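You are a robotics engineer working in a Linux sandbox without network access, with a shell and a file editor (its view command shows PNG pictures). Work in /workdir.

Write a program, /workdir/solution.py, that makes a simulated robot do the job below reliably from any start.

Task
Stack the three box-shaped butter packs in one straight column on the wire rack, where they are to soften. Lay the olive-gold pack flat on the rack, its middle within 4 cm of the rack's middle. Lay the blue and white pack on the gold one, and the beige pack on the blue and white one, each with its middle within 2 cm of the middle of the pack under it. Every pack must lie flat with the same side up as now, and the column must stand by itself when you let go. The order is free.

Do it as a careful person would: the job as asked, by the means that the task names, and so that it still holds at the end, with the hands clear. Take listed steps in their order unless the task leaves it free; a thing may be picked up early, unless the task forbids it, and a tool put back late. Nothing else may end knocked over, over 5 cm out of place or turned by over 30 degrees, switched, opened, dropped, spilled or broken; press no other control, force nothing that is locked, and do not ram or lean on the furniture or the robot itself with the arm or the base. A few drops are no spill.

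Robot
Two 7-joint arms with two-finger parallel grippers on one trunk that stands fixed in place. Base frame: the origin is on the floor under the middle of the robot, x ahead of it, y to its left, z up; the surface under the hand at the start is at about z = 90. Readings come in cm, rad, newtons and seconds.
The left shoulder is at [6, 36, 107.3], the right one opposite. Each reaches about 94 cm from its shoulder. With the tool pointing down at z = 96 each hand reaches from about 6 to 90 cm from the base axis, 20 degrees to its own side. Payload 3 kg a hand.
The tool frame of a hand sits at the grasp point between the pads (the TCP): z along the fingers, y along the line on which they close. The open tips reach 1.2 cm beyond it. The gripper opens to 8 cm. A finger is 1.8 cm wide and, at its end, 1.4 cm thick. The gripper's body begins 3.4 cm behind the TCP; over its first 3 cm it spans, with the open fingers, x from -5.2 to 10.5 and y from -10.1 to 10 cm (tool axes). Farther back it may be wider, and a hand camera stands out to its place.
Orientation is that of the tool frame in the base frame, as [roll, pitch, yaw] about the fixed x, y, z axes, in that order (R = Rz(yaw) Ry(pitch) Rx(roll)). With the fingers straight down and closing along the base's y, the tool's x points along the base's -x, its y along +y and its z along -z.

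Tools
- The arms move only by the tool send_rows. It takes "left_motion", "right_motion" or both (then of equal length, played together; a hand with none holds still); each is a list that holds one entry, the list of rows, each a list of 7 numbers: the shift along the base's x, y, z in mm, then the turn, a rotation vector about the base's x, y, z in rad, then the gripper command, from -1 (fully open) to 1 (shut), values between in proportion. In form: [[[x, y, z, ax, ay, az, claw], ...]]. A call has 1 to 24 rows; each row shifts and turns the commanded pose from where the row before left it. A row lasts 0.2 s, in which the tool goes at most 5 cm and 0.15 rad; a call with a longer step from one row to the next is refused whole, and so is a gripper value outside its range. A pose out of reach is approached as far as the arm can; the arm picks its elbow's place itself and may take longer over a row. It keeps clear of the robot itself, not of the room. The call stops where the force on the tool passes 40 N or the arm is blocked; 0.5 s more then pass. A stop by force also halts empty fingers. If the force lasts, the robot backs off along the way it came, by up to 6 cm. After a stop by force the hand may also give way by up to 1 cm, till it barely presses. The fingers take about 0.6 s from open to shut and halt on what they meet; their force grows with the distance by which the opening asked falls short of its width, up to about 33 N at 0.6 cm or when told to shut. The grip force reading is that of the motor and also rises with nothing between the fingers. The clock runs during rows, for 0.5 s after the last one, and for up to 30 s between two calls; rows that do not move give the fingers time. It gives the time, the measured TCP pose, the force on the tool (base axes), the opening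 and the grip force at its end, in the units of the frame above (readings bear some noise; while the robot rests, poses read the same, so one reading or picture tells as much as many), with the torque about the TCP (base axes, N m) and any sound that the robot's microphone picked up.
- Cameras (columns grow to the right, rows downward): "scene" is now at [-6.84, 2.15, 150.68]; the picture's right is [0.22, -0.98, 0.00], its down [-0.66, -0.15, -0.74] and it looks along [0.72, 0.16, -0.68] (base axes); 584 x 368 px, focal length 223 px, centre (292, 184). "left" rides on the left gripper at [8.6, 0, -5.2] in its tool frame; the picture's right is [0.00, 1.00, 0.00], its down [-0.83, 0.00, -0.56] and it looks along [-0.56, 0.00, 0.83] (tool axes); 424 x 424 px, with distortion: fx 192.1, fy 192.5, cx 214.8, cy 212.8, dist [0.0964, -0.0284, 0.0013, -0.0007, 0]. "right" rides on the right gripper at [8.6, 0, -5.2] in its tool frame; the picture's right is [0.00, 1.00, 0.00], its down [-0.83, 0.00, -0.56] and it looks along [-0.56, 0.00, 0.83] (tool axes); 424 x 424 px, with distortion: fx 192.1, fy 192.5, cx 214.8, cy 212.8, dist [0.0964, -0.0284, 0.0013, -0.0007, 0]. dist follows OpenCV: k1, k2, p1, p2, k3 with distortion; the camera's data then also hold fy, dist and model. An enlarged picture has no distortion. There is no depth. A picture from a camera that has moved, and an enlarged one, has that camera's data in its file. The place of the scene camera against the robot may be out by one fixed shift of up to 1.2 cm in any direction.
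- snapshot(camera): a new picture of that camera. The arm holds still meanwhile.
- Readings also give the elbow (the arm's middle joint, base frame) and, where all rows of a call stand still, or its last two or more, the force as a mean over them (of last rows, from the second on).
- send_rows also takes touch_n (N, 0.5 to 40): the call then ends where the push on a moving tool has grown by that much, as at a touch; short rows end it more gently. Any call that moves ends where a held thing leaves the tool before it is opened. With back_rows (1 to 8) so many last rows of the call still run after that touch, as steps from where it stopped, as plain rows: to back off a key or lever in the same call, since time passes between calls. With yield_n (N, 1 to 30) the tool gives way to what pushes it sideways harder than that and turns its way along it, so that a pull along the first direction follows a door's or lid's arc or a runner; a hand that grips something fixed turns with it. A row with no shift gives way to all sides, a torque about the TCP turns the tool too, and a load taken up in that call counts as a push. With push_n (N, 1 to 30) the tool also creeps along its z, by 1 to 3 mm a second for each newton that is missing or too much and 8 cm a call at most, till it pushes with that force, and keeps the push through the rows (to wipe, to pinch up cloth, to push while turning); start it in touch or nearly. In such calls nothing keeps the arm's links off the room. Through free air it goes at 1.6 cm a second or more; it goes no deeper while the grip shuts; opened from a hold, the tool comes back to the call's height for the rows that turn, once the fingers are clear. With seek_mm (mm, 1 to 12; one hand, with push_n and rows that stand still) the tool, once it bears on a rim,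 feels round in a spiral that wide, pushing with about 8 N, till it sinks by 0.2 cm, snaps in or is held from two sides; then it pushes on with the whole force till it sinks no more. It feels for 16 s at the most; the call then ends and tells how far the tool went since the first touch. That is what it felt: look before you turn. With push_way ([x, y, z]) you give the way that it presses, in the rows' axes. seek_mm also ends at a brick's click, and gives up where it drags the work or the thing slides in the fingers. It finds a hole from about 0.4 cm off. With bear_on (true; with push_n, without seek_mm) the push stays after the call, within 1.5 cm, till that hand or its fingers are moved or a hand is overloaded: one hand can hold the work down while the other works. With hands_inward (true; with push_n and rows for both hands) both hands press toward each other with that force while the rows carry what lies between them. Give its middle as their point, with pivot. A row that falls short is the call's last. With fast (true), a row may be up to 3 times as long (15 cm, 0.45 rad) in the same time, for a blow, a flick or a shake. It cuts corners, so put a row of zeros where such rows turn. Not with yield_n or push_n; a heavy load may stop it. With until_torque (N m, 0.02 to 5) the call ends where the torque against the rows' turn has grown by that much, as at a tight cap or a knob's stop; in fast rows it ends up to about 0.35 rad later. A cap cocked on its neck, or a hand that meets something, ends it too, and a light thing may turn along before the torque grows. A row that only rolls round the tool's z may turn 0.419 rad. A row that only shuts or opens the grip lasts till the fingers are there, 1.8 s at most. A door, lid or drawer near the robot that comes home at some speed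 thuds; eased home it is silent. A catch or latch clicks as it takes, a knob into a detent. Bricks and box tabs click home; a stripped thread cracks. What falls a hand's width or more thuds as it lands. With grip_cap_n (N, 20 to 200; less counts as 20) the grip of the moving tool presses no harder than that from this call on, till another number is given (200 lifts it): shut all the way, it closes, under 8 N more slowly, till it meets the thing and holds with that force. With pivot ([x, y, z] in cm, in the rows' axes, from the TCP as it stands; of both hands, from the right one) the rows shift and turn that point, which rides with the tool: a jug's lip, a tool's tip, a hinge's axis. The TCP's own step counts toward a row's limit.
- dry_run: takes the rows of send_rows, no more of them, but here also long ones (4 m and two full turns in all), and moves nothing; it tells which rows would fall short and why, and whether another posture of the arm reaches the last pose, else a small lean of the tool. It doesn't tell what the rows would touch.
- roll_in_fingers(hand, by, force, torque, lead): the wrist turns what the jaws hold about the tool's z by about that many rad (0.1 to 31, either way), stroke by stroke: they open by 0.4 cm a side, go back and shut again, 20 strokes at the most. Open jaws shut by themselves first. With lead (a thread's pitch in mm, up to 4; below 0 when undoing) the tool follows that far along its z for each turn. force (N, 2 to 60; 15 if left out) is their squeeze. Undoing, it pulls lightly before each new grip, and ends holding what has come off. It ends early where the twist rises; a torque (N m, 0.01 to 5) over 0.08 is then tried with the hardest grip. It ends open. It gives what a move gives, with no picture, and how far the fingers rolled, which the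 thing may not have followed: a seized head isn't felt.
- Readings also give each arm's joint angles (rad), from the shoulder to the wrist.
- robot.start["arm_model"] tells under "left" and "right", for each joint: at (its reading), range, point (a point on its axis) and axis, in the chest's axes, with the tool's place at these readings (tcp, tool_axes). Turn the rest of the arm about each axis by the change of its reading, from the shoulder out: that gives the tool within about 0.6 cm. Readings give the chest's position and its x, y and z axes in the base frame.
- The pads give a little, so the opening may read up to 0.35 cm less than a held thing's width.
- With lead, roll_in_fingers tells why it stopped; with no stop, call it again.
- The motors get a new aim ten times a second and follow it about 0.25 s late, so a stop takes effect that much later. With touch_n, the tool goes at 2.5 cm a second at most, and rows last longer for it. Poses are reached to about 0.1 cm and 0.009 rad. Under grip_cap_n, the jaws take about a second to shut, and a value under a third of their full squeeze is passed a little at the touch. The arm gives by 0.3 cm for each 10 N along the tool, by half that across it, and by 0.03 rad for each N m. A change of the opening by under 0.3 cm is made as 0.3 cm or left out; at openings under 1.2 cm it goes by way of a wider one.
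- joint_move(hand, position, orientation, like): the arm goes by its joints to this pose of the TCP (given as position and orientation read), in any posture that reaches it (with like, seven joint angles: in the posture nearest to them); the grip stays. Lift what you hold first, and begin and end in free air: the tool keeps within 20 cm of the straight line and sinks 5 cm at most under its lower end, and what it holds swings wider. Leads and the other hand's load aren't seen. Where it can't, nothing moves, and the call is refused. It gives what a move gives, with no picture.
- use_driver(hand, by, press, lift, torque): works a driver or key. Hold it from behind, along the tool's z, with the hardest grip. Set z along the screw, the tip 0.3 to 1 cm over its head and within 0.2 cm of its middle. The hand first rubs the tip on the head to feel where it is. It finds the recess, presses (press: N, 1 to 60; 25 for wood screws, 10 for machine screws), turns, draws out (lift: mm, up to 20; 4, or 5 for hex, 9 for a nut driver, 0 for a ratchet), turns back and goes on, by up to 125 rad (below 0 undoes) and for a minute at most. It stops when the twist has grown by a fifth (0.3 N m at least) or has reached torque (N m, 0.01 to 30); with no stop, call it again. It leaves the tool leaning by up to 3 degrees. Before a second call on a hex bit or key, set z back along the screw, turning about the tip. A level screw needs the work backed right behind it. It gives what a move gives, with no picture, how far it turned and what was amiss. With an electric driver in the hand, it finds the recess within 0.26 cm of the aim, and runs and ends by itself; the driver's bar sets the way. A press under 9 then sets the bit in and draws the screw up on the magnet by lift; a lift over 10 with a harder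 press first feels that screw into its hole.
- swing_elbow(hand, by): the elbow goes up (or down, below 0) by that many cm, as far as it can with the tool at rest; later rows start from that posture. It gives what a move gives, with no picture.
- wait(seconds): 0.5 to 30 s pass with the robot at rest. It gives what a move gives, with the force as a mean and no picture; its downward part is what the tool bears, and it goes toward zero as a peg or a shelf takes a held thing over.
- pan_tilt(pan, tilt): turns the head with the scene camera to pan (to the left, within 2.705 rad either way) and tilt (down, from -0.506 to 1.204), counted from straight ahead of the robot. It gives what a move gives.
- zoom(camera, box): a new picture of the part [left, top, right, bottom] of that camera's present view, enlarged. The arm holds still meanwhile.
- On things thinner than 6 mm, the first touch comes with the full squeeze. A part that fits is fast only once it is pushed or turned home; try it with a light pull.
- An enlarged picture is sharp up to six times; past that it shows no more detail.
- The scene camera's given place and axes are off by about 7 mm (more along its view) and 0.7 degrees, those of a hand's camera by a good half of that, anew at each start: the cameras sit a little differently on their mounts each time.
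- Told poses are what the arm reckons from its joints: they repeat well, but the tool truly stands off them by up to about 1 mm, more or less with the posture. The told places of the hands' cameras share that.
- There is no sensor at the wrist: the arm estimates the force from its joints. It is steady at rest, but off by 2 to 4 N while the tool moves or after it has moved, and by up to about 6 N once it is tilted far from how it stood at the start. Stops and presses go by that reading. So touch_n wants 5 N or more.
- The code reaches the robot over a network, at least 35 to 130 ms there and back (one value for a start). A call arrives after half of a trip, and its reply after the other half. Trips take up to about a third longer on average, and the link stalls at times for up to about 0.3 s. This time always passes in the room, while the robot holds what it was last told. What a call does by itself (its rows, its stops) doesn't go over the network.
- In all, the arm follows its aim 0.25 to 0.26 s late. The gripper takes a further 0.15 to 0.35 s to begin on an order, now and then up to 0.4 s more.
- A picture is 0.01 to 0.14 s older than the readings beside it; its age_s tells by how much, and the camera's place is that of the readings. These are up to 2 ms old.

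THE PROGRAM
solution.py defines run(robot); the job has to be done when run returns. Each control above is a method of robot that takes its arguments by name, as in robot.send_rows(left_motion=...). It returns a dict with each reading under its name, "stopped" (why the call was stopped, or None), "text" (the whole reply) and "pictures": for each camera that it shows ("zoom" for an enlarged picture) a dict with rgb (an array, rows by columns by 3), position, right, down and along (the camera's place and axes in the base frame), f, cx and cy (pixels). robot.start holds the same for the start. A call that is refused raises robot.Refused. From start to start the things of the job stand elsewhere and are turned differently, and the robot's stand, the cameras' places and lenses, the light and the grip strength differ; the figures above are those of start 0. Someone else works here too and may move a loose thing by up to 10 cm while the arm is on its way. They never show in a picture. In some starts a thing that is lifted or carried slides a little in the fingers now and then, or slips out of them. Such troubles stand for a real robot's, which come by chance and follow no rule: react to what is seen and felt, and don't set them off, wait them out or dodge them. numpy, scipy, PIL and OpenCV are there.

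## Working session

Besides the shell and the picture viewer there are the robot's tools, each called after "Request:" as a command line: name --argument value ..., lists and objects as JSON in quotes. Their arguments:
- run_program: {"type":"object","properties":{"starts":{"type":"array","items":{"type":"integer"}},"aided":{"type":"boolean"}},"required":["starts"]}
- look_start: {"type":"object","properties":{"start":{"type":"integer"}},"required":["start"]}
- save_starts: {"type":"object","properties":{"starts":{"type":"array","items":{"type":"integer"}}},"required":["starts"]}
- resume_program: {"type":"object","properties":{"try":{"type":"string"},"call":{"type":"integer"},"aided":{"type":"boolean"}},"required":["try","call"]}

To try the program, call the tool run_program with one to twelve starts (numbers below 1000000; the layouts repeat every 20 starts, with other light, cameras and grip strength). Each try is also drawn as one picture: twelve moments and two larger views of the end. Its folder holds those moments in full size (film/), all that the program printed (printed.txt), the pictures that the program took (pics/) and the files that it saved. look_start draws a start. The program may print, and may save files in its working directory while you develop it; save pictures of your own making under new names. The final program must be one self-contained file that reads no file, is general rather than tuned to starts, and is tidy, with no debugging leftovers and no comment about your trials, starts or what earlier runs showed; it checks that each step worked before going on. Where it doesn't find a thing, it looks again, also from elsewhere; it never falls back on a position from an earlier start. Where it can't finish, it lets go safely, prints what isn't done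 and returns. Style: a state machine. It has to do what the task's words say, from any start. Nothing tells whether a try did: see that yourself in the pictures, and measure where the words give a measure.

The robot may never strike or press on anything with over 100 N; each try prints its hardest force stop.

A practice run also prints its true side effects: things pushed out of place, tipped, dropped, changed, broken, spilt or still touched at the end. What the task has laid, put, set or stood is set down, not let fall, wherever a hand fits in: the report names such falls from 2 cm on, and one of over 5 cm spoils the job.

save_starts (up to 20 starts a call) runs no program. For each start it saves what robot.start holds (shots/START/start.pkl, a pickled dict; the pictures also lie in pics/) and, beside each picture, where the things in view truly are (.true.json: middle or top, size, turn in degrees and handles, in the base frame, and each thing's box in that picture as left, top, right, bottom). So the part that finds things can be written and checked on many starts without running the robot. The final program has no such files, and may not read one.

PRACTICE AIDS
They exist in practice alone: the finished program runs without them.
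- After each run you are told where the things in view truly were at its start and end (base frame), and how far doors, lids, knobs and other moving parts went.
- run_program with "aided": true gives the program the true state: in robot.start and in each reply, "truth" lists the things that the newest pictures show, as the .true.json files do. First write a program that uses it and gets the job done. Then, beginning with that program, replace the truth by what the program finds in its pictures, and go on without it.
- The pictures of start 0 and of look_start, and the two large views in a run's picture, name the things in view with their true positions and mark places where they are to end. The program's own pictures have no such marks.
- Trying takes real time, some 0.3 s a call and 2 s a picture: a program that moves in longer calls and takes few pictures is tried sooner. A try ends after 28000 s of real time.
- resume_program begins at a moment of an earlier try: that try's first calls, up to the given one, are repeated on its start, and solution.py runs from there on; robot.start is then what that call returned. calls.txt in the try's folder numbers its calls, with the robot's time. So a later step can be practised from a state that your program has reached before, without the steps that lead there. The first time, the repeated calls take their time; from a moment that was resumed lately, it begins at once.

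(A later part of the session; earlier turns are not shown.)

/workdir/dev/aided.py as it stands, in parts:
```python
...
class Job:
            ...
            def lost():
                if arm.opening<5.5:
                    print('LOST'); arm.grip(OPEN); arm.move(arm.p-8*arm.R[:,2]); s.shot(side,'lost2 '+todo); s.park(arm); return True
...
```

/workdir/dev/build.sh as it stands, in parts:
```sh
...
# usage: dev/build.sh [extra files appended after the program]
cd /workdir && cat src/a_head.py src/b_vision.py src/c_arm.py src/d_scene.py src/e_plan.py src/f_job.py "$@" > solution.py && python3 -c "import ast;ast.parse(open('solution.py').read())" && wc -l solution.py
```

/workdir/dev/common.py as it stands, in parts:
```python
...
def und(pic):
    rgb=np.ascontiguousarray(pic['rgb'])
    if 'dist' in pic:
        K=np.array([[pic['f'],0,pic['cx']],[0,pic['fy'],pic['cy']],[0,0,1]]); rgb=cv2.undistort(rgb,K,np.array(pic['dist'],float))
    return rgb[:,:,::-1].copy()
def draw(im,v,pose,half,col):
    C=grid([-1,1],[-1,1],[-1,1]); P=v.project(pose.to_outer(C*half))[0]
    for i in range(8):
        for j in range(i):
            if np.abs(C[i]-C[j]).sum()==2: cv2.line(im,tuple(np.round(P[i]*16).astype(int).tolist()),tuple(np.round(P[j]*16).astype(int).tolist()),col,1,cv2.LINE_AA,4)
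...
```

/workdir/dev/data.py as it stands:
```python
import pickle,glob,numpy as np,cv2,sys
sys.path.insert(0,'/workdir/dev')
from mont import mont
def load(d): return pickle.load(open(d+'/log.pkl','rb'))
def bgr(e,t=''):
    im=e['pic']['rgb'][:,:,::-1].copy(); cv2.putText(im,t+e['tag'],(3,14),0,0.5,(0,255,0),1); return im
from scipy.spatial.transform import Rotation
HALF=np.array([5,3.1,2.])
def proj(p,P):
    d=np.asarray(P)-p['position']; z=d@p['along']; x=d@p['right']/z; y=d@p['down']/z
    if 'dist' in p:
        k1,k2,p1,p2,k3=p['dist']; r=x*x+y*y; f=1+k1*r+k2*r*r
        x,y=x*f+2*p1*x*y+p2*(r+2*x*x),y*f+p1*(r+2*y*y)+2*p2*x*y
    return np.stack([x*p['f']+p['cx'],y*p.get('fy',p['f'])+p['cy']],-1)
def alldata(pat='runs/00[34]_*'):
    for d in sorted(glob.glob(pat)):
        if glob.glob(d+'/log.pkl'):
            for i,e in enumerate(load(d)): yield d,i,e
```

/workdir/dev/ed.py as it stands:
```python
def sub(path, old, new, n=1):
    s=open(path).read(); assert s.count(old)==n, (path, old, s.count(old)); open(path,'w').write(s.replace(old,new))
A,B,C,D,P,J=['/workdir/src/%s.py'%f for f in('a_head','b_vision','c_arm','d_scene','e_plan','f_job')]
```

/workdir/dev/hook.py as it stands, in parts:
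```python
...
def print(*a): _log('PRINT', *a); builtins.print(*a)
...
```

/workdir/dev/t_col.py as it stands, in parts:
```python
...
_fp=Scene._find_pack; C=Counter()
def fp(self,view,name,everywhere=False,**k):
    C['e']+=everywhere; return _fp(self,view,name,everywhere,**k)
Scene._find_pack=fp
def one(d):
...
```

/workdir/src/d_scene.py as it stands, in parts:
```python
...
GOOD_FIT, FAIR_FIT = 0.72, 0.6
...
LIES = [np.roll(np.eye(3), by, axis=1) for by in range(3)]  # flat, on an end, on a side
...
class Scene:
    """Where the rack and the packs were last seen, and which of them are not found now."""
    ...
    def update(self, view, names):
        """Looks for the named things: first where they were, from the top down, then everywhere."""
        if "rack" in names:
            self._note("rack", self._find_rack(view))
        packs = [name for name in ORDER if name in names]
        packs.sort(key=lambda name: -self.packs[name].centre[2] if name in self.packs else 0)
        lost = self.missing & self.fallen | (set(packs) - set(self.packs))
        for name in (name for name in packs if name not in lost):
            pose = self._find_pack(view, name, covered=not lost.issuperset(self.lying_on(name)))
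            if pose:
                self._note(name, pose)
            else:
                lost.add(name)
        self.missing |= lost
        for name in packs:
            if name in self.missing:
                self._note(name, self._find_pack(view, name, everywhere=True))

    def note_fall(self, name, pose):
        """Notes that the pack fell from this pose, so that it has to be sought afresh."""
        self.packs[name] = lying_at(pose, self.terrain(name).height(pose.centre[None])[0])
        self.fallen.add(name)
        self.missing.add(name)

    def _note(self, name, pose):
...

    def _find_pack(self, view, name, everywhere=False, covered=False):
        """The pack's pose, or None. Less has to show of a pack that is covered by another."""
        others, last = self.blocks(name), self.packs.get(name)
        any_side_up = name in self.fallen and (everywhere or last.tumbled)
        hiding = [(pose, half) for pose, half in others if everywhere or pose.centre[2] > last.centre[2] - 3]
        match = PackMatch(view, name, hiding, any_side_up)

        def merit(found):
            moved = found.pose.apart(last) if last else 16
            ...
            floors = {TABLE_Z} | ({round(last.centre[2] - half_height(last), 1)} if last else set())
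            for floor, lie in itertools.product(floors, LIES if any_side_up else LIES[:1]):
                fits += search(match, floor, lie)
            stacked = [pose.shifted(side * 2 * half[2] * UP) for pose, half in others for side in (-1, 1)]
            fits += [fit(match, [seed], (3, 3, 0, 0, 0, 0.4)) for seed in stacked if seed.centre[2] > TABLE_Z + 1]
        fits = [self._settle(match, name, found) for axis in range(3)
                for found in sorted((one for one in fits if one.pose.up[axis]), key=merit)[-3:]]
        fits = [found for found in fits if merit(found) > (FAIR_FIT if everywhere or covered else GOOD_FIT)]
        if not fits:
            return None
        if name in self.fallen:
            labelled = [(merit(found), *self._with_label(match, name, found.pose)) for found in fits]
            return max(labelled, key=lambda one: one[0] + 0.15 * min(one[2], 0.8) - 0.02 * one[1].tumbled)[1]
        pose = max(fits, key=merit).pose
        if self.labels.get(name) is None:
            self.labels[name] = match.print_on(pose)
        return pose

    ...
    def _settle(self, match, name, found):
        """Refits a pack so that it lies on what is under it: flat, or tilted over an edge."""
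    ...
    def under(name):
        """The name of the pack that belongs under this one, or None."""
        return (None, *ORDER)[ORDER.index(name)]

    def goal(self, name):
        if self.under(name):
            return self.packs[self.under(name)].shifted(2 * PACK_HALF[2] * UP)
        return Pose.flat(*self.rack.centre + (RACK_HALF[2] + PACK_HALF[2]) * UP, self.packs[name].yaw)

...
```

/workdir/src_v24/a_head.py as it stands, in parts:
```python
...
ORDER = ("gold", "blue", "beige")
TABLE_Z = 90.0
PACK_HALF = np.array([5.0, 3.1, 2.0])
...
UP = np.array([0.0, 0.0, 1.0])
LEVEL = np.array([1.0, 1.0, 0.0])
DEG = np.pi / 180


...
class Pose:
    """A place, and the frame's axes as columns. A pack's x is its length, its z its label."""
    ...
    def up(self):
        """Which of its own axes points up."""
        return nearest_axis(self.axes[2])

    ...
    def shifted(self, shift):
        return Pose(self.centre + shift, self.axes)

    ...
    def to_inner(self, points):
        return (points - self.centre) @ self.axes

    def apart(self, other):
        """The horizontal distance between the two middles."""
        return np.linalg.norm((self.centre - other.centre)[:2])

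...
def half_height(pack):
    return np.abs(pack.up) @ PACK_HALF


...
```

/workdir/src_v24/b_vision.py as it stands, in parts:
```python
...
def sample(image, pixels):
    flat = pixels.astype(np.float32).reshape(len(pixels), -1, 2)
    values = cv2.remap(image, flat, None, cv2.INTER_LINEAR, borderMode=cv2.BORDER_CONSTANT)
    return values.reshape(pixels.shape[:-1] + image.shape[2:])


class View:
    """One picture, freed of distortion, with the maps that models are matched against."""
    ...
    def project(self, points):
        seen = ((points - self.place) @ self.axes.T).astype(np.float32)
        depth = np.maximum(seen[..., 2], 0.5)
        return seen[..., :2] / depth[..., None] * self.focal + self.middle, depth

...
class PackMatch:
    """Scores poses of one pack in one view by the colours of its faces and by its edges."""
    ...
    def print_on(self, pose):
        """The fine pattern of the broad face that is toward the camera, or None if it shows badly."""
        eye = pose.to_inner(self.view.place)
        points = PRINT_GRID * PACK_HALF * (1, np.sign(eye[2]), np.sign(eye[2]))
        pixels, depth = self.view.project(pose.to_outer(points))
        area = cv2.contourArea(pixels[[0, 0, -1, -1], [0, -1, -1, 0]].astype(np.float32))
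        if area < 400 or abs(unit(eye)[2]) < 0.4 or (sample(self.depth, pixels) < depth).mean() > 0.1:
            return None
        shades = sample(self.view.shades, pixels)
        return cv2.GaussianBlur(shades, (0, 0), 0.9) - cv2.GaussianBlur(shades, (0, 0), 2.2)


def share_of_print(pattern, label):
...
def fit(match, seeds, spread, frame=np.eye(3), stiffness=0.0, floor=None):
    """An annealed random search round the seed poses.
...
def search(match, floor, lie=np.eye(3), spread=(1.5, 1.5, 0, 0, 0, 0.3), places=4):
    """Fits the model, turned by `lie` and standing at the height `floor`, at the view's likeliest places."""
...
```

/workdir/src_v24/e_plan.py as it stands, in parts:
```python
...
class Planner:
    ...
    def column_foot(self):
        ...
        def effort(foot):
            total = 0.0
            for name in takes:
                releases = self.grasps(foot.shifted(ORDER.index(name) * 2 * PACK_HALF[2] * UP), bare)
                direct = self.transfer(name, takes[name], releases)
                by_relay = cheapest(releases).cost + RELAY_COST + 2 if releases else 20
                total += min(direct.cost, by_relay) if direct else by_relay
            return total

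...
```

```bash
cd /workdir && grep -v '  fit\|truth\|parked\|  pic\|cpu' runs/024_start303/log.txt | cut -c1-210 | sed -n '22,100p'; echo; echo ======; grep -v '  fit\|truth\|parked\|  pic\|cpu' runs/024_start300/log.txt | cut -c1-210 | sed -n '8,130p' | grep -v 'APPROACH\|PLAN$\|GRASP\|ALIGN\|touch_n.: 8'
```

```text
  32.0 CARRY
  37.4 ALIGN
    held [0.09 0.   0.39] 0.2 cam [ 0.75  0.   -1.12] goal (62.9,11.4,93.8 y90 t0)
  37.4 SET_DOWN
    send [62.9,11.4,94.1 h90 l0] {'touch_n': 6} stopped in row 11 (right hand): the force on the tool changed by as much as was asked; the commanded pose now  F [1.0, -0.7, 1.4] op 6.18
PRINT The gold pack is set down at x = 62.9, y = 11.4.
  44.2 SURVEY
    {'gold': '(62.7,11.6,93.8 y92 t0)', 'blue': '(59.0,-9.7,92.0 y90 t0)', 'beige': '(71.9,-9.4,92.0 y89 t0)'} rack (62.9,11.4,90.9 y5 t0) turn [0.5 0.9 0.4] missing set()
  48.5 PLAN
    blue right [59.0,-9.7,92.3 h90 l0] -> [62.7,11.6,98.1 h92 l0] onto gold slides False cost 0.77
  48.5 APPROACH
    {'gold': '(62.7,11.6,93.8 y92 t0)', 'blue': '(58.5,-10.1,92.0 y90 t0)', 'beige': '(71.9,-9.4,92.0 y89 t0)'} rack (62.9,11.4,90.9 y5 t0) turn [0.5 0.9 0.4] missing set()
  53.3 PLAN
    blue right [58.5,-10.1,92.3 h90 l0] -> [62.7,11.6,98.1 h92 l0] onto gold slides False cost 0.31
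  53.3 APPROACH
    {'gold': '(62.7,11.6,93.8 y92 t0)', 'blue': '(58.6,-10.0,92.0 y90 t0)', 'beige': '(71.9,-9.4,92.0 y89 t0)'} rack (62.9,11.4,90.9 y5 t0) turn [0.5 0.9 0.4] missing set()
  54.9 GRASP
    send [58.7,-10.1,92.3 h91 l-0] {'touch_n': 8} None F [-0.9, -0.6, 1.7] op 8.0
    held [-0.14  0.    0.3 ] -0.3 cam [ 0.76  0.   -1.14] goal (62.7,11.6,97.8 y92 t0)
  61.3 CARRY
    send [58.9,-8.8,97.4 h91 l-0] {} stopped in row 4 (right hand): the held thing left the tool; the commanded pose is now the measured one F [1.3, -1.1, 1.5] op 0.0
    SHORT [58.9,-8.8,97.4 h91 l-0] for [62.7,11.5,101.4 h92 l-0] [0.461, 0.244, 0.016, 2.011, -0.01, 0.883, -1.096]
    text clock: 62.8 left_position: [47.94, 36.98, 115.99] left_orientation: [3.142, 0.0, -3.142] left_ft_force: [0.5, -2.1, -0.3] left_moment: [0.41, 0.06, 0.06] left_opening: 8.0 left_grip_force: 0.0 left_joi
PRINT carry: stopped in row 4 (right hand): the held thing left the tool; the commanded pose is now the measured one
  62.8 RECOVER
  65.5 SURVEY
    print 0.53
    print 0.18
    print 0.96
    print 0.96
    {'gold': '(62.6,11.6,93.8 y93 t0)', 'blue': '(58.7,-9.7,92.0 y91 t0)', 'beige': '(71.8,-9.4,92.0 y89 t0)'} rack (62.9,11.4,90.9 y5 t0) turn [0.5 0.9 0.4] missing set()
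  69.5 PLAN
    blue right [58.7,-9.7,92.3 h91 l0] -> [62.6,11.6,98.1 h93 l0] onto gold slides False cost 0.77
  69.5 APPROACH
    print 1.17
    {'gold': '(62.6,11.6,93.8 y93 t0)', 'blue': '(58.3,-10.1,92.0 y91 t0)', 'beige': '(71.8,-9.4,92.0 y89 t0)'} rack (62.9,11.4,90.9 y5 t0) turn [0.5 0.9 0.4] missing set()
  75.8 GRASP
    send [58.2,-10.2,92.2 h91 l0] {'touch_n': 8} None F [1.2, -0.8, 2.4] op 8.0
    held [-0.2  -0.    0.27] 0.1 cam [ 0.74  0.   -1.1 ] goal (62.6,11.6,97.8 y93 t0)
  82.2 CARRY
    send [62.7,11.5,101.3 h93 l-0] {} stopped in row 17 (right hand): the held thing left the tool; the commanded pose is now the measured one F [0.3, -0.1, 0.3] op 2.43
    SHORT [62.7,11.5,101.3 h93 l-0] for [62.6,11.4,101.4 h93 l0] [0.637, 0.675, 0.089, 1.232, -0.061, 1.239, -0.892]
    text clock: 86.4 left_position: [47.94, 37.02, 115.98] left_orientation: [3.142, 0.0, -3.142] left_ft_force: [0.4, -0.5, 0.8] left_moment: [0.09, 0.03, -0.08] left_opening: 8.0 left_grip_force: 0.1 left_joi
PRINT carry: stopped in row 17 (right hand): the held thing left the tool; the commanded pose is now the measured one
  86.4 RECOVER
  89.4 SURVEY
    print 0.7
    print 0.82
    print 0.19
    print 0.19
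    print 0.89
    print 0.9
    print 0.9
    {'gold': '(62.6,11.7,93.8 y97 t0)', 'blue': '(67.1,10.1,93.8 y91 t0)', 'beige': '(71.9,-9.5,92.0 y89 t0)'} rack (62.9,11.4,90.9 y5 t0) turn [0.5 0.9 0.4] missing set()
  93.7 PLAN
  93.7 INSPECT
    print 0.08
 103.3 PLAN
    blue left [62.0,6.4,98.0 h-87 l-45] -> [63.0,-9.8,98.2 h-90 l45] onto None slides False cost 2.76
 103.3 APPROACH
    print 1.07
    {'gold': '(62.6,11.7,93.8 y97 t0)', 'blue': '(62.3,9.6,97.8 y92 t0)', 'beige': '(71.8,-9.9,92.0 y89 t0)'} rack (62.9,11.4,90.9 y5 t0) turn [0.5 0.9 0.4] missing set()
 111.9 PLAN
    blue left [62.3,9.6,98.1 h-88 l0] -> [62.6,11.7,98.1 h-83 l0] onto gold slides False cost 0.23
 111.9 APPROACH
    print 1.06
    {'gold': '(62.6,11.7,93.8 y97 t0)', 'blue': '(62.4,9.5,97.8 y93 t0)', 'beige': '(71.8,-9.9,92.0 y89 t0)'} rack (62.9,11.4,90.9 y5 t0) turn [0.5 0.9 0.4] missing set()
 115.0 GRASP
    send [62.4,9.6,98.1 h-87 l-0] {'touch_n': 8} None F [0.7, -0.2, 0.8] op 8.0
    held [-0.26 -0.    0.34] -0.1 cam [-0.13 -0.    0.2 ] goal (62.6,11.7,97.8 y97 t0)
 121.9 CARRY
 123.5 ALIGN
    held [-0.21 -0.    0.32] -0.1 cam [-0.13 -0.    0.2 ] goal (63.1,11.3,97.8 y94 t0)
 123.5 SET_DOWN
    send [63.0,11.5,98.1 h-86 l0] {'touch_n': 6} stopped in row 11 (left hand): the force on the tool changed by as much as was asked; the commanded pose now l F [1.0, -0.8, -2.2] op 6.21
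PRINT The blue pack is set down at x = 63.0, y = 11.3.
 130.3 SURVEY
    {'gold': '(62.5,11.7,93.8 y94 t0)', 'blue': '(62.9,11.7,97.8 y94 t0)', 'beige': '(71.9,-9.5,92.0 y89 t0)'} rack (62.9,11.4,90.9 y6 t0) turn [0.5 0.9 0.4] missing set()
 134.0 PLAN

======
    gold left [55.9,-10.3,92.3 h-92 l0] -> [75.1,14.3,94.1 h-90 l0] onto None slides False cost 1.02
    {'gold': '(56.7,-10.0,92.0 y91 t0)', 'blue': '(69.0,-10.3,92.0 y90 t0)', 'beige': '(82.1,-10.2,92.0 y88 t0)'} rack (75.1,14.3,90.9 y7 t0) turn [ 0.  -0.4  0.1] missing set()
    gold left [56.7,-10.0,92.3 h-89 l0] -> [75.1,14.3,94.1 h-90 l0] onto None slides False cost 0.39
    {'gold': '(56.7,-10.0,92.0 y92 t0)', 'blue': '(69.0,-10.3,92.0 y90 t0)', 'beige': '(82.1,-10.2,92.0 y88 t0)'} rack (75.1,14.3,90.9 y7 t0) turn [ 0.  -0.4  0.1] missing set()
    held [-0.15 -0.    0.33] 0.3 cam [-0.41  0.    0.6 ] goal (75.1,14.3,93.8 y90 t0)
  27.8 CARRY
    send [61.2,-4.1,99.6 h-89 l1] {} stopped in row 7 (left hand): the held thing left the tool; the commanded pose is now the measured one F [-0.7, -0.4, 0.0] op 5.18
    SHORT [61.2,-4.1,99.6 h-89 l1] for [75.1,14.4,97.4 h-90 l0] [0.091, 0.569, 0.661, 1.593, -0.375, 1.103, -0.707]
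    text clock: 29.6 left_position: [61.21, -4.1, 99.6] left_orientation: [3.14, 0.009, 1.59] left_ft_force: [-0.7, -0.4, 0.0] left_moment: [-0.03, -0.16, 0.01] left_opening: 5.18 left_grip_force: 0.1 left_join
PRINT carry: stopped in row 7 (left hand): the held thing left the tool; the commanded pose is now the measured one
  29.6 RECOVER
  32.0 SURVEY
    print 0.24
    print 0.57
    print 0.88
    print 0.87
    {'gold': '(59.4,-6.6,92.0 y90 t0)', 'blue': '(69.0,-10.3,92.0 y90 t0)', 'beige': '(82.1,-10.2,92.0 y88 t0)'} rack (75.2,14.3,90.9 y7 t0) turn [ 0.  -0.4  0.1] missing set()
    gold left [59.4,-6.6,93.4 h-90 l0] -> [75.2,14.3,94.1 h-90 l0] onto None slides False cost 1.92
    print 1.18
    {'gold': '(59.9,-6.7,92.0 y91 t0)', 'blue': '(69.0,-10.3,92.0 y90 t0)', 'beige': '(82.1,-10.2,92.0 y88 t0)'} rack (75.2,14.3,90.9 y7 t0) turn [ 0.  -0.4  0.1] missing set()
    held [-0.02 -0.    1.4 ] -0.1 cam [-0.49  0.    0.71] goal (75.2,14.3,93.8 y90 t0)
  49.9 CARRY
    held [-0.11  0.    1.2 ] -0.1 cam [-0.49  0.    0.71] goal (75.2,14.3,93.8 y90 t0)
  54.2 SET_DOWN
    send [75.2,14.4,95.2 h-90 l-0] {'touch_n': 6} stopped in row 11 (left hand): the force on the tool changed by as much as was asked; the commanded pose now l F [0.8, 2.0, -2.2] op 6.19
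PRINT The gold pack is set down at x = 75.2, y = 14.3.
  60.5 SURVEY
    {'gold': '(75.4,14.6,93.8 y90 t0)', 'blue': '(69.1,-10.3,92.0 y90 t0)', 'beige': '(82.1,-10.2,92.0 y88 t0)'} rack (75.2,14.3,90.9 y7 t0) turn [ 0.  -0.4  0.1] missing set()
    blue left [69.1,-10.3,92.6 h-90 l10] -> [75.4,14.6,98.4 h-90 l10] onto gold slides False cost 1.33
    {'gold': '(75.4,14.6,93.8 y90 t0)', 'blue': '(69.4,-10.4,92.0 y91 t0)', 'beige': '(82.1,-10.2,92.0 y88 t0)'} rack (75.2,14.3,90.9 y7 t0) turn [ 0.  -0.4  0.1] missing set()
    held [0.14 0.   0.46] 9.6 cam [-0.5   0.    0.73] goal (75.4,14.6,97.8 y90 t0)
  78.1 CARRY
    held [0.16 0.   0.42] 9.6 cam [-0.5   0.    0.73] goal (75.1,14.3,97.8 y90 t0)
  82.3 SET_DOWN
    send [75.2,14.2,98.3 h-90 l10] {'touch_n': 6} stopped in row 12 (left hand): the force on the tool changed by as much as was asked; the commanded pose now l F [0.0, 2.7, -1.7] op 6.19
PRINT The blue pack is set down at x = 75.1, y = 14.3.
  89.0 SURVEY
    {'gold': '(74.6,14.7,93.8 y94 t0)', 'blue': '(75.0,14.6,97.8 y94 t0)', 'beige': '(82.1,-10.2,92.0 y88 t0)'} rack (75.3,14.3,90.9 y6 t0) turn [ 0.  -0.4  0.1] missing set()
    beige right [82.1,-10.2,93.0 h88 l20] -> [67.0,-10.0,93.0 h90 l20] onto None slides False cost 1.51
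    {'gold': '(74.6,14.7,93.8 y94 t0)', 'blue': '(75.0,14.6,97.8 y94 t0)', 'beige': '(82.1,-10.2,92.0 y88 t0)'} rack (75.3,14.3,90.9 y6 t0) turn [ 0.  -0.4  0.1] missing set()
    held [ 0.54 -0.    0.93] 20.2 cam [ 0.26 -0.   -0.38] goal (67.0,-10.0,92.0 y90 t0)
 105.0 CARRY
    send [75.6,-10.1,96.3 h89 l20] {} stopped in row 6 (right hand): the held thing left the tool; the commanded pose is now the measured one F [-0.7, 0.4, -0.5] op 3.81
    SHORT [75.6,-10.1,96.3 h89 l20] for [67.0,-9.8,96.4 h90 l20] [0.103, 0.674, 0.246, 1.435, 0.229, 0.953, -1.388]
    text clock: 106.8 left_position: [48.03, 36.96, 116.0] left_orientation: [-3.142, 0.0, 3.141] left_ft_force: [0.5, 1.6, -1.3] left_moment: [-0.07, 0.03, -0.06] left_opening: 7.98 left_grip_force: 0.1 left_j
PRINT carry: stopped in row 6 (right hand): the held thing left the tool; the commanded pose is now the measured one
 106.8 RECOVER
 106.8 CARRY
PRINT carry: the beige pack slipped out of the fingers
 108.2 RECOVER
 111.2 SURVEY
    print 0.55
    print 0.97
    print 0.96
    {'gold': '(74.7,14.4,93.8 y94 t0)', 'blue': '(75.2,14.4,97.8 y94 t0)', 'beige': '(80.4,-10.1,92.0 y86 t0)'} rack (75.2,14.3,90.9 y6 t0) turn [ 0.  -0.4  0.1] missing set()
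    beige right [80.4,-10.1,92.6 h86 l10] -> [67.0,-10.0,92.6 h90 l10] onto None slides False cost 1.13
    print 1.29
    {'gold': '(74.7,14.4,93.8 y94 t0)', 'blue': '(75.2,14.4,97.8 y94 t0)', 'beige': '(80.4,-10.1,92.0 y88 t0)'} rack (75.2,14.3,90.9 y6 t0) turn [ 0.  -0.4  0.1] missing set()
    held [ 0.36 -0.    0.54] 9.6 cam [ 0.32 -0.   -0.48] goal (67.0,-10.0,92.0 y90 t0)
 127.6 CARRY
    send [67.3,-9.8,95.9 h90 l10] {} stopped in row 10 (right hand): the held thing left the tool; the commanded pose is now the measured one F [-1.9, -0.8, -1.2] op 2.69
    SHORT [67.3,-9.8,95.9 h90 l10] for [67.0,-9.7,95.9 h90 l10] [0.099, 0.459, 0.307, 1.777, 0.031, 0.864, -1.213]
    text clock: 130.2 left_position: [48.03, 36.97, 116.0] left_orientation: [-3.142, 0.0, 3.141] left_ft_force: [0.0, 2.2, -0.6] left_moment: [-0.32, 0.0, -0.3] left_opening: 7.98 left_grip_force: 0.0 left_joi
PRINT carry: stopped in row 10 (right hand): the held thing left the tool; the commanded pose is now the measured one
 130.2 RECOVER
 133.1 SURVEY
    print 0.75
    print 1.3
    print 1.3
    {'gold': '(75.6,14.7,93.8 y94 t0)', 'blue': '(74.7,14.5,97.8 y94 t0)', 'beige': '(71.9,-9.9,92.0 y88 t0)'} rack (75.2,14.3,90.9 y7 t0) turn [ 0.  -0.4  0.1] missing set()
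    beige left [71.9,-9.9,92.6 h-92 l10] -> [74.7,14.5,102.4 h-86 l10] onto blue slides False cost 1.60
    print 1.4
    {'gold': '(75.6,14.7,93.8 y94 t0)', 'blue': '(74.7,14.5,97.8 y94 t0)', 'beige': '(72.2,-10.0,92.0 y90 t0)'} rack (75.2,14.3,90.9 y7 t0) turn [ 0.  -0.4  0.1] missing set()
    held [-0.11  0.    0.69] 9.7 cam [-0.59  0.    0.86] goal (74.7,14.5,101.8 y94 t0)
 150.1 CARRY
    send [72.7,-4.5,101.1 h-89 l10] {} stopped in row 6 (left hand): the held thing left the tool; the commanded pose is now the measured one F [1.1, 1.0, -2.7] op 0.0
    SHORT [72.7,-4.5,101.1 h-89 l10] for [74.7,14.7,105.8 h-86 l10] [0.159, 0.873, 0.613, 1.063, -0.33, 1.22, -0.887]
    text clock: 152.0 left_position: [72.69, -4.47, 101.14] left_orientation: [-3.141, 0.176, 1.594] left_ft_force: [1.1, 1.0, -2.7] left_moment: [-0.18, 0.09, -0.08] left_opening: 0.0 left_grip_force: 18.2 lef
PRINT carry: stopped in row 6 (left hand): the held thing left the tool; the commanded pose is now the measured one
 152.0 RECOVER
 154.8 SURVEY
    print 0.49
    print 1.21
    print 1.21
    {'gold': '(74.9,14.6,93.8 y95 t0)', 'blue': '(75.4,14.5,97.8 y94 t0)', 'beige': '(72.7,-8.1,92.0 y89 t0)'} rack (75.2,14.3,90.9 y6 t0) turn [ 0.  -0.4  0.1] missing set()
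    beige left [72.7,-8.1,92.6 h-91 l10] -> [75.4,14.5,102.4 h-86 l10] onto blue slides False cost 1.34
    print 1.31
    {'gold': '(74.9,14.6,93.8 y95 t0)', 'blue': '(75.4,14.5,97.8 y94 t0)', 'beige': '(73.0,-8.2,92.0 y91 t0)'} rack (75.2,14.3,90.9 y6 t0) turn [ 0.  -0.4  0.1] missing set()
    held [-0.17  0.    0.76] 9.5 cam [-0.6   0.    0.89] goal (75.4,14.5,101.8 y94 t0)
 172.0 CARRY
    held [-0.11  0.    0.87] 9.5 cam [-0.6   0.    0.89] goal (75.2,14.2,101.8 y91 t0)
```

View /workdir/runs/024_start303/film.png

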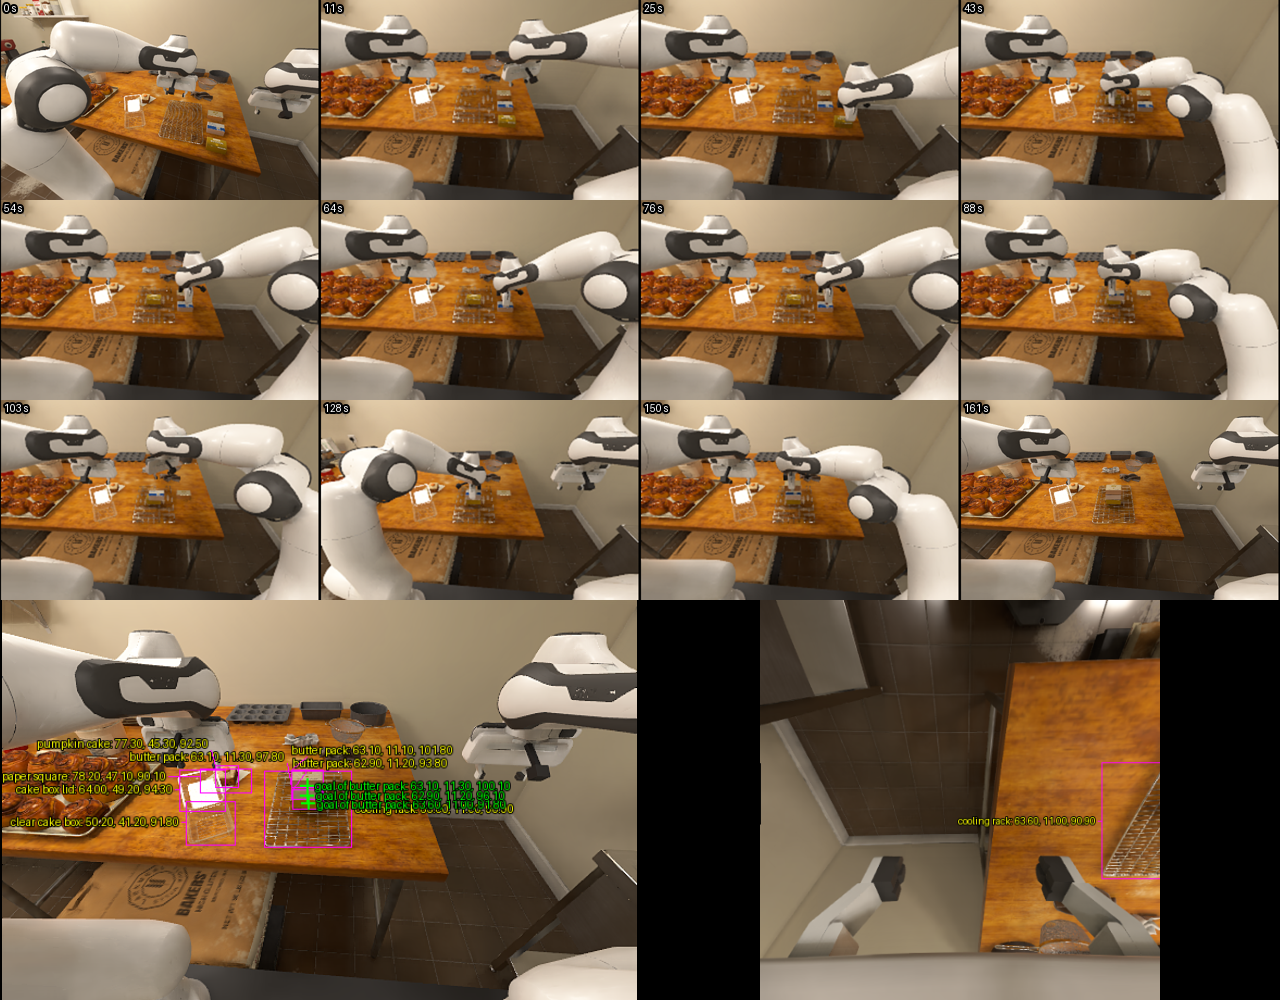

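```bash
cd /workdir && grep -v 'truth' runs/024_start303/log.txt | cut -c1-200 | awk '/89.4 SURVEY/,/111.9 PLAN/' | grep -v 'n20\|n1[0-9]' ; cat > dev/t_show2.py <<'EOF'
from common import *
import sys
d=sys.argv[1]; L=load(d); ims=[]
for i in map(int,sys.argv[2:]):
    e=L[i]; v=View(e['pic'],e['shift'],e['turn']); im=und(e['pic'])
    T={k:Pose(*p) for k,p in pickle.loads(L[min(i+1,len(L)-1)]['scene']).items()}
    c=v.project(T['gold'].centre[None]+3*UP)[0][0].astype(int)
    im2=im.copy()
    for k,col in zip(ORDER,((0,255,255),(255,0,0),(0,0,255))): draw(im2,v,T[k],PACK_HALF,col)
    x0,y0=max(c[0]-110,0),max(c[1]-110,0)
    crop=lambda a: cv2.resize(a[y0:y0+220,x0:x0+220],(440,440),interpolation=cv2.INTER_CUBIC)
    ims.append(np.vstack([crop(im),crop(im2)]))
cv2.imwrite('/tmp/show.png',np.hstack(ims))
EOF
OMP_NUM_THREADS=1 python3 dev/t_show2.py runs/024_start303 16 17 18
```

```text
  89.4 SURVEY
    parked right drift [ 0.16 -0.2  -0.29  0.1  -0.12  0.09 -0.08] JM
   pic 16
     fit rack n1 (63.8,11.5,90.1 y5 t0) s0.85 q0.84 v1.00
     fit gold n1 (61.6,11.5,93.8 y93 t0) s0.52 q0.55 v1.00
     fit beige n1 (71.9,-9.5,92.0 y89 t0) s0.83 q0.84 v1.00
     fit blue n1 (62.1,9.6,97.8 y93 t0) s0.90 q0.91 v1.00
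     fit blue n1 (66.3,-8.6,96.0 y89 t0) s0.47 q0.49 v1.00
     fit blue n1 (60.1,7.5,96.8 y-7 t0 UP+x) s0.67 q0.71 v1.00
     fit blue n1 (60.6,11.2,96.8 y4 t0 UP+x) s0.68 q0.69 v1.00
     fit blue n1 (59.6,6.7,96.8 y91 t0 UP+x) s0.70 q0.73 v1.00
     fit blue n1 (99.3,15.6,93.1 y87 t0 UP+y) s0.61 q0.64 v1.00
     fit blue n1 (65.6,10.1,94.9 y-87 t0 UP+y) s0.84 q0.87 v1.00
     fit blue n1 (65.6,10.0,94.9 y-89 t0 UP+y) s0.84 q0.87 v1.00
     fit blue n1 (67.1,10.1,93.8 y91 t0) s0.85 q0.88 v1.00
     fit blue n1 (67.1,10.1,93.8 y91 t0) s0.85 q0.88 v1.00
     fit blue n1 (67.1,10.1,93.8 y91 t0) s0.85 q0.88 v1.00
    print 0.7
    print 0.82
    print 0.19
    print 0.19
    print 0.89
    print 0.9
    print 0.9
     fit gold n1 (62.6,11.7,93.8 y97 t0) s0.58 q0.64 v0.79
     fit gold n1 (57.5,10.8,97.8 y83 t0) s0.48 q0.51 v1.00
     fit gold n1 (66.1,-8.6,96.0 y88 t0) s0.45 q0.48 v1.00
     fit gold n1 (71.7,-9.4,92.0 y88 t0) s0.50 q0.38 v0.30
     fit gold n1 (69.2,-9.1,93.8 y88 t0) s0.46 q0.48 v1.00
     fit gold n1 (69.8,-9.1,93.5 y90 t34) s0.45 q0.51 v0.81
     fit gold n1 (67.4,-8.7,95.0 y88 t26) s0.45 q0.48 v1.00
     fit gold n1 (62.4,11.6,93.8 y93 t0) s0.59 q0.63 v0.80
     fit gold n1 (58.0,10.5,97.8 y95 t0) s0.47 q0.51 v1.00
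     fit gold n1 (59.9,11.9,95.4 y100 t45 UP-y) s0.59 q0.64 v1.00
    {'gold': '(62.6,11.7,93.8 y97 t0)', 'blue': '(67.1,10.1,93.8 y91 t0)', 'beige': '(71.9,-9.5,92.0 y89 t0)'} rack (62.9,11.4,90.9 y5 t0) turn [0.5 0.9 0.4] missing set()
    cpu 5.5
  93.7 PLAN
  93.7 INSPECT
   pic 17
     fit blue n1 (63.9,10.5,93.8 y94 t0) s0.60 q0.83 v0.57
     fit blue n1 (61.9,9.6,97.8 y93 t0) s0.86 q0.87 v1.00
     fit blue n1 (62.8,10.9,96.5 y95 t30) s0.85 q0.90 v1.00
    print 0.08
     fit beige n1 (71.8,-9.9,92.0 y89 t0) s0.83 q0.85 v1.00
 103.3 PLAN
    blue left [62.0,6.4,98.0 h-87 l-45] -> [63.0,-9.8,98.2 h-90 l45] onto None slides False cost 2.76
 103.3 APPROACH
    parked right drift [ 0.15 -0.21 -0.29  0.12 -0.12  0.08 -0.08] JM
   pic 18
     fit blue n1 (62.3,9.6,97.8 y-88 t0 UP-z) s0.88 q0.90 v1.00
     fit blue n1 (61.4,9.9,93.8 y-87 t0 UP-z) s0.64 q0.87 v0.69
     fit blue n1 (63.0,10.3,96.7 y-88 t34 UP-z) s0.78 q0.83 v1.00
    print 1.07
    {'gold': '(62.6,11.7,93.8 y97 t0)', 'blue': '(62.3,9.6,97.8 y92 t0)', 'beige': '(71.8,-9.9,92.0 y89 t0)'} rack (62.9,11.4,90.9 y5 t0) turn [0.5 0.9 0.4] missing set()
 111.9 PLAN
```

View /tmp/show.png

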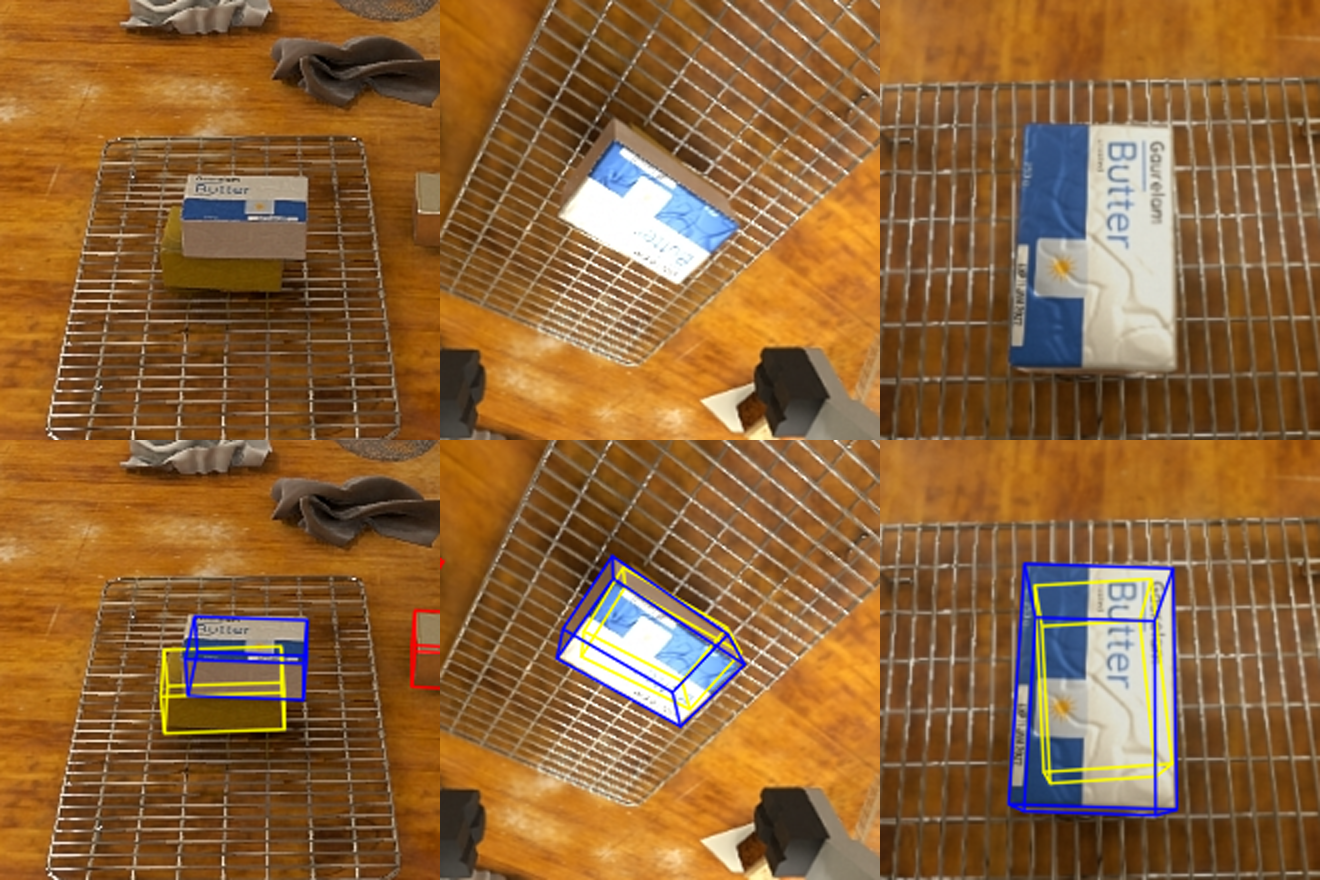

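```bash
cd /workdir && cat > /tmp/e.py <<'EOF'
exec(open('dev/ed.py').read())
D='src/d_scene.py'
sub(D, '''        self.missing |= lost
        for name in packs:
            if name in self.missing:
''', '''        for name in packs:
            if name in lost:
''')
sub('src/b_vision.py', '''        shades = sample(self.view.shades, pixels)
        return''', '''        shades = sample(self.view.shades, pixels)
        if (shades > np.log(255)).mean() > 0.3:  # washed out by glare
            return None
        return''')
EOF
python3 /tmp/e.py; cat > /tmp/t.py <<'EOF'
import sys; sys.path.insert(0,'dev')
from common import *
def P(p): return 'None' if p is None else f'({p.centre[0]:.1f},{p.centre[1]:.1f},{p.centre[2]:.1f} y{p.yaw/DEG:.0f} t{p.tilt/DEG:.0f} up{p.up.astype(int).tolist()})'
L=load('runs/024_start303')
get=lambda i:{k:Pose(*v) for k,v in pickle.loads(L[i]['scene']).items()}
V=lambda i:View(L[i]['pic'],L[i]['shift'],L[i]['turn'])
s=Scene(); T=get(16); s.rack=T['rack']; s.packs={k:T[k] for k in ORDER}; s.missing={'blue'}; s.fallen={'blue'}
s.labels={k:PackMatch(V(3),k).print_on(get(4)[k]) for k in ORDER}
for i,n in((16,ORDER),(17,['blue']),(18,['blue'])):
    s.update(V(i),n); print(i,{k:P(p) for k,p in s.packs.items()},s.missing)
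EOF
export OMP_NUM_THREADS=1; python3 /tmp/t.py;  python3 dev/t_wrong.py 'runs/024_*,runs/016_*'; python3 dev/t_fall.py 'runs/02[0-4]_*' | cut -c1-200
```

```text
16 {'gold': '(62.7,11.6,93.8 y94 t0 up[0, 0, 1])', 'blue': '(62.1,9.5,97.8 y93 t0 up[0, 0, 1])', 'beige': '(71.9,-9.5,92.0 y89 t0 up[0, 0, 1])'} set()
17 {'gold': '(62.7,11.6,93.8 y94 t0 up[0, 0, 1])', 'blue': '(61.8,9.6,97.8 y93 t0 up[0, 0, 1])', 'beige': '(71.9,-9.5,92.0 y89 t0 up[0, 0, 1])'} set()
18 {'gold': '(62.7,11.6,93.8 y94 t0 up[0, 0, 1])', 'blue': '(62.3,9.6,97.8 y92 t0 up[0, 0, 1])', 'beige': '(71.9,-9.5,92.0 y89 t0 up[0, 0, 1])'} set()
('more', 1) 22 wrong 2 missing 0
('more', 2) 24 wrong 0 missing 0
('shift', 1) 22 wrong 0 missing 0
('shift', 2) 24 wrong 2 missing 2
('shift', 3) 24 wrong 1 missing 5
shift 2 True True runs/016_start200 12 {'blue': '(76.4,15.5,97.8 y-90 t0)>(82.5,16.6,93.8 y-91 t0)'} {'gold'}
more 1 True False runs/016_start208 9 {'beige': '(71.5,-5.0,92.0 y91 t0)>(64.5,18.5,95.5 y-77 t41)'} set()
shift 3 False True runs/016_start208 20 {} {'blue'}
shift 3 False True runs/016_start211 22 {} {'blue'}
shift 3 False True runs/016_start217 16 {} {'gold', 'blue'}
more 1 True False runs/016_start218 12 {'beige': '(82.4,-5.0,92.0 y89 t0)>(69.9,23.2,97.0 y43 t40)'} set()
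shift 3 True False runs/024_start305 15 {'blue': '(69.6,15.2,97.8 y90 t0)>(71.2,13.6,97.8 y5 t0)'} set()
shift 2 True True runs/024_start308 18 {'blue': '(56.6,17.2,97.8 y90 t0)>(61.1,18.4,93.8 y91 t0)'} {'gold'}
shift 3 False True runs/024_start308 22 {} {'blue'}
shift 3 False True runs/024_start310 19 {} {'gold', 'blue'}
{('gold', False): (15, 15), ('gold', True): (4, 4), ('blue', False): (16, 19), ('blue', True): (7, 7), ('beige', False): (18, 19), ('beige', True): (15, 15)}
020_start103:34 beige true [68.7 -9.8 92. ] t0 got (68.7,-9.8,92.0 y-92 t0 up[0, 0, -1])
022_start112:10 blue true [70.  -0.2 93.2] t14 got (71.4,0.7,92.0 y73 t0 up[0, 0, 1])
024_start303:16 blue true [67.1 10.1 93.8] t0 got (62.1,9.5,97.8 y93 t0 up[0, 0, 1])
024_start307:18 blue true [73.6 15.4 93.8] t0 got (68.0,14.0,97.8 y88 t0 up[0, 0, 1])
```

```bash
cd /workdir && python3 - <<'EOF'
s=open('src/d_scene.py').read()
a=s.index('        lost = self.missing & self.fallen'); b=s.index('    def note_fall')
s=s[:a]+'''        lost = self.missing & self.fallen | (set(packs) - set(self.packs))
        for name in [name for name in packs if name not in lost]:
            pose = self._find_pack(view, name, lost)
            if pose:
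                self._note(name, pose)
            else:
                lost.add(name)
        for name in [name for name in packs if name in lost]:
            self._note(name, self._find_pack(view, name, lost))
            lost.remove(name)

'''+s[b:]
a=s.index('    def _find_pack('); b=s.index('        if not fits:\n            return None')
s=s[:a]+'''    def _find_pack(self, view, name, lost):
        """The pack's pose, or None. Lost packs are not where they were, or are hidden there."""
        everywhere, last = name in lost, self.packs.get(name)
        others = [pose for other, pose in self.packs.items() if other not in {name, *lost, *self.missing}]
        hiding = [(pose, PACK_HALF) for pose in others if everywhere or pose.centre[2] > last.centre[2] - 3]
        any_side_up = name in self.fallen and (everywhere or last.tumbled)
        match = PackMatch(view, name, hiding, any_side_up)

        def covered(found):
            return any(np.linalg.norm(pose.centre - found.pose.centre - STOREY) < 3 for pose in others)

        def merit(found):
            moved = found.pose.apart(last) if last else 16
            hidden = max(0, (0.2 if covered(found) else 0.33) - found.shown)
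            clash = any((np.abs(pose.to_inner(found.pose.centre)) < PACK_HALF + 1).all() for pose in others)
            return found.quality - 0.006 * moved - 2 * hidden - clash

        fits = [fit(match, [last], (3, 3, 0, 0, 0, 0.15))] if last else []
        if everywhere:
            floors = {TABLE_Z} | ({round(last.centre[2] - half_height(last), 1)} if last else set())
            for floor, lie in itertools.product(floors, LIES if any_side_up else LIES[:1]):
                fits += search(match, floor, lie)
            stacked = [pose.shifted(side * STOREY) for pose in others for side in (-1, 1)]
            fits += [fit(match, [seed], (3, 3, 0, 0, 0, 0.4)) for seed in stacked if seed.centre[2] > TABLE_Z + 1]
        fits = [self._settle(match, name, found) for axis in range(3)
                for found in sorted((one for one in fits if one.pose.up[axis]), key=merit)[-3:]]
        fits = [found for found in fits if merit(found) > (FAIR_FIT if everywhere or covered(found) else GOOD_FIT)]
'''+s[b:]
s=s.replace('self.packs[self.under(name)].shifted(2 * PACK_HALF[2] * UP)','self.packs[self.under(name)].shifted(STOREY)')
open('src/d_scene.py','w').write(s)
exec(open('dev/ed.py').read())
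sub('src/e_plan.py','foot.shifted(ORDER.index(name) * 2 * PACK_HALF[2] * UP)','foot.shifted(ORDER.index(name) * STOREY)')
sub('src/a_head.py','LEVEL = np.array([1.0, 1.0, 0.0])\n','LEVEL = np.array([1.0, 1.0, 0.0])\nSTOREY = 2 * PACK_HALF[2] * UP  # from a pack of the column to the next\n')
EOF
python3 - <<'EOF'
s=open('/workdir/dev/t_col.py').read()
a=s.index('def fp('); b=s.index('Scene._find_pack=fp')
s=s[:a]+"def fp(self,view,name,lost):\n    C['e']+=name in lost; return _fp(self,view,name,lost)\n"+s[b:]
open('/workdir/dev/t_col.py','w').write(s)
EOF
export OMP_NUM_THREADS=1; python3 /tmp/t.py; python3 dev/t_col.py 'runs/024_*,runs/016_*,runs/009_*' 3;  python3 dev/t_wrong.py 'runs/024_*,runs/016_*'; python3 dev/t_fall.py 'runs/02[0-4]_*' | cut -c1-200
```

```text
16 {'gold': '(62.7,11.6,93.8 y94 t0 up[0, 0, 1])', 'blue': '(62.1,9.6,97.8 y93 t0 up[0, 0, 1])', 'beige': '(71.9,-9.5,92.0 y89 t0 up[0, 0, 1])'} set()
17 {'gold': '(62.7,11.6,93.8 y94 t0 up[0, 0, 1])', 'blue': '(61.8,9.6,97.8 y93 t0 up[0, 0, 1])', 'beige': '(71.9,-9.5,92.0 y89 t0 up[0, 0, 1])'} set()
18 {'gold': '(62.7,11.6,93.8 y94 t0 up[0, 0, 1])', 'blue': '(62.3,9.6,97.8 y92 t0 up[0, 0, 1])', 'beige': '(71.9,-9.5,92.0 y89 t0 up[0, 0, 1])'} set()
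2 packs: 108 surveys; searched 0 changed 0 apart 50/90/100 [0.43 0.79 0.94] askew [0.07 1.1  6.85]
3 packs: 108 surveys; searched 0 changed 0 apart 50/90/100 [0.45 0.77 0.99] askew [1.29 5.09 7.71]
('more', 1) 22 wrong 2 missing 0
('more', 2) 24 wrong 0 missing 0
('shift', 1) 22 wrong 0 missing 0
('shift', 2) 24 wrong 2 missing 2
('shift', 3) 24 wrong 10 missing 10
shift 2 True True runs/016_start200 12 {'blue': '(76.4,15.5,97.8 y-90 t0)>(82.5,16.6,93.8 y-91 t0)'} {'gold'}
shift 3 True True runs/016_start202 16 {'blue': '(70.2,20.4,97.8 y-90 t0)>(70.2,21.3,96.3 y-70 t35)'} {'gold'}
shift 3 True True runs/016_start206 15 {'blue': '(65.5,16.9,97.8 y-89 t0)>(65.2,17.5,96.2 y110 t41)'} {'gold'}
more 1 True False runs/016_start208 9 {'beige': '(71.5,-5.0,92.0 y91 t0)>(64.5,18.5,95.5 y-77 t41)'} set()
shift 3 True True runs/016_start211 22 {'blue': '(61.8,16.9,97.8 y-88 t0)>(62.0,17.7,96.0 y107 t37)'} {'gold'}
more 1 True False runs/016_start218 12 {'beige': '(82.4,-5.0,92.0 y89 t0)>(69.9,23.2,97.0 y43 t40)'} set()
shift 3 True True runs/024_start300 28 {'blue': '(75.0,14.6,97.8 y94 t0)>(75.8,15.2,96.0 y105 t34)'} {'gold'}
shift 3 True True runs/024_start301 23 {'blue': '(60.6,13.5,97.8 y92 t0)>(60.3,14.1,96.1 y107 t39)'} {'gold'}
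shift 3 True True runs/024_start305 15 {'blue': '(69.6,15.2,97.8 y90 t0)>(70.1,15.5,95.7 y95 t37)'} {'gold'}
shift 3 True True runs/024_start307 43 {'blue': '(68.3,14.5,97.8 y90 t0)>(68.7,15.1,95.8 y105 t39)'} {'gold'}
shift 2 True True runs/024_start308 18 {'blue': '(56.6,17.2,97.8 y90 t0)>(61.1,18.4,93.8 y91 t0)'} {'gold'}
shift 3 True True runs/024_start308 22 {'blue': '(56.6,17.2,97.8 y90 t0)>(57.0,18.1,96.0 y112 t31)'} {'gold'}
shift 3 True True runs/024_start309 15 {'blue': '(61.8,15.1,97.8 y94 t0)>(61.8,15.6,96.0 y108 t37)'} {'gold'}
shift 3 True True runs/024_start310 19 {'blue': '(67.1,15.2,97.8 y82 t0)>(67.7,15.8,95.9 y90 t38)'} {'gold'}
{('gold', False): (15, 15), ('gold', True): (4, 4), ('blue', False): (16, 19), ('blue', True): (7, 7), ('beige', False): (18, 19), ('beige', True): (15, 15)}
020_start103:34 beige true [68.7 -9.8 92. ] t0 got (68.7,-9.8,92.0 y-92 t0 up[0, 0, -1])
022_start112:10 blue true [70.  -0.2 93.2] t14 got (71.4,0.7,92.0 y73 t0 up[0, 0, 1])
024_start303:16 blue true [67.1 10.1 93.8] t0 got (62.1,9.5,97.8 y93 t0 up[0, 0, 1])
024_start307:18 blue true [73.6 15.4 93.8] t0 got (68.0,14.0,97.8 y88 t0 up[0, 0, 1])
```

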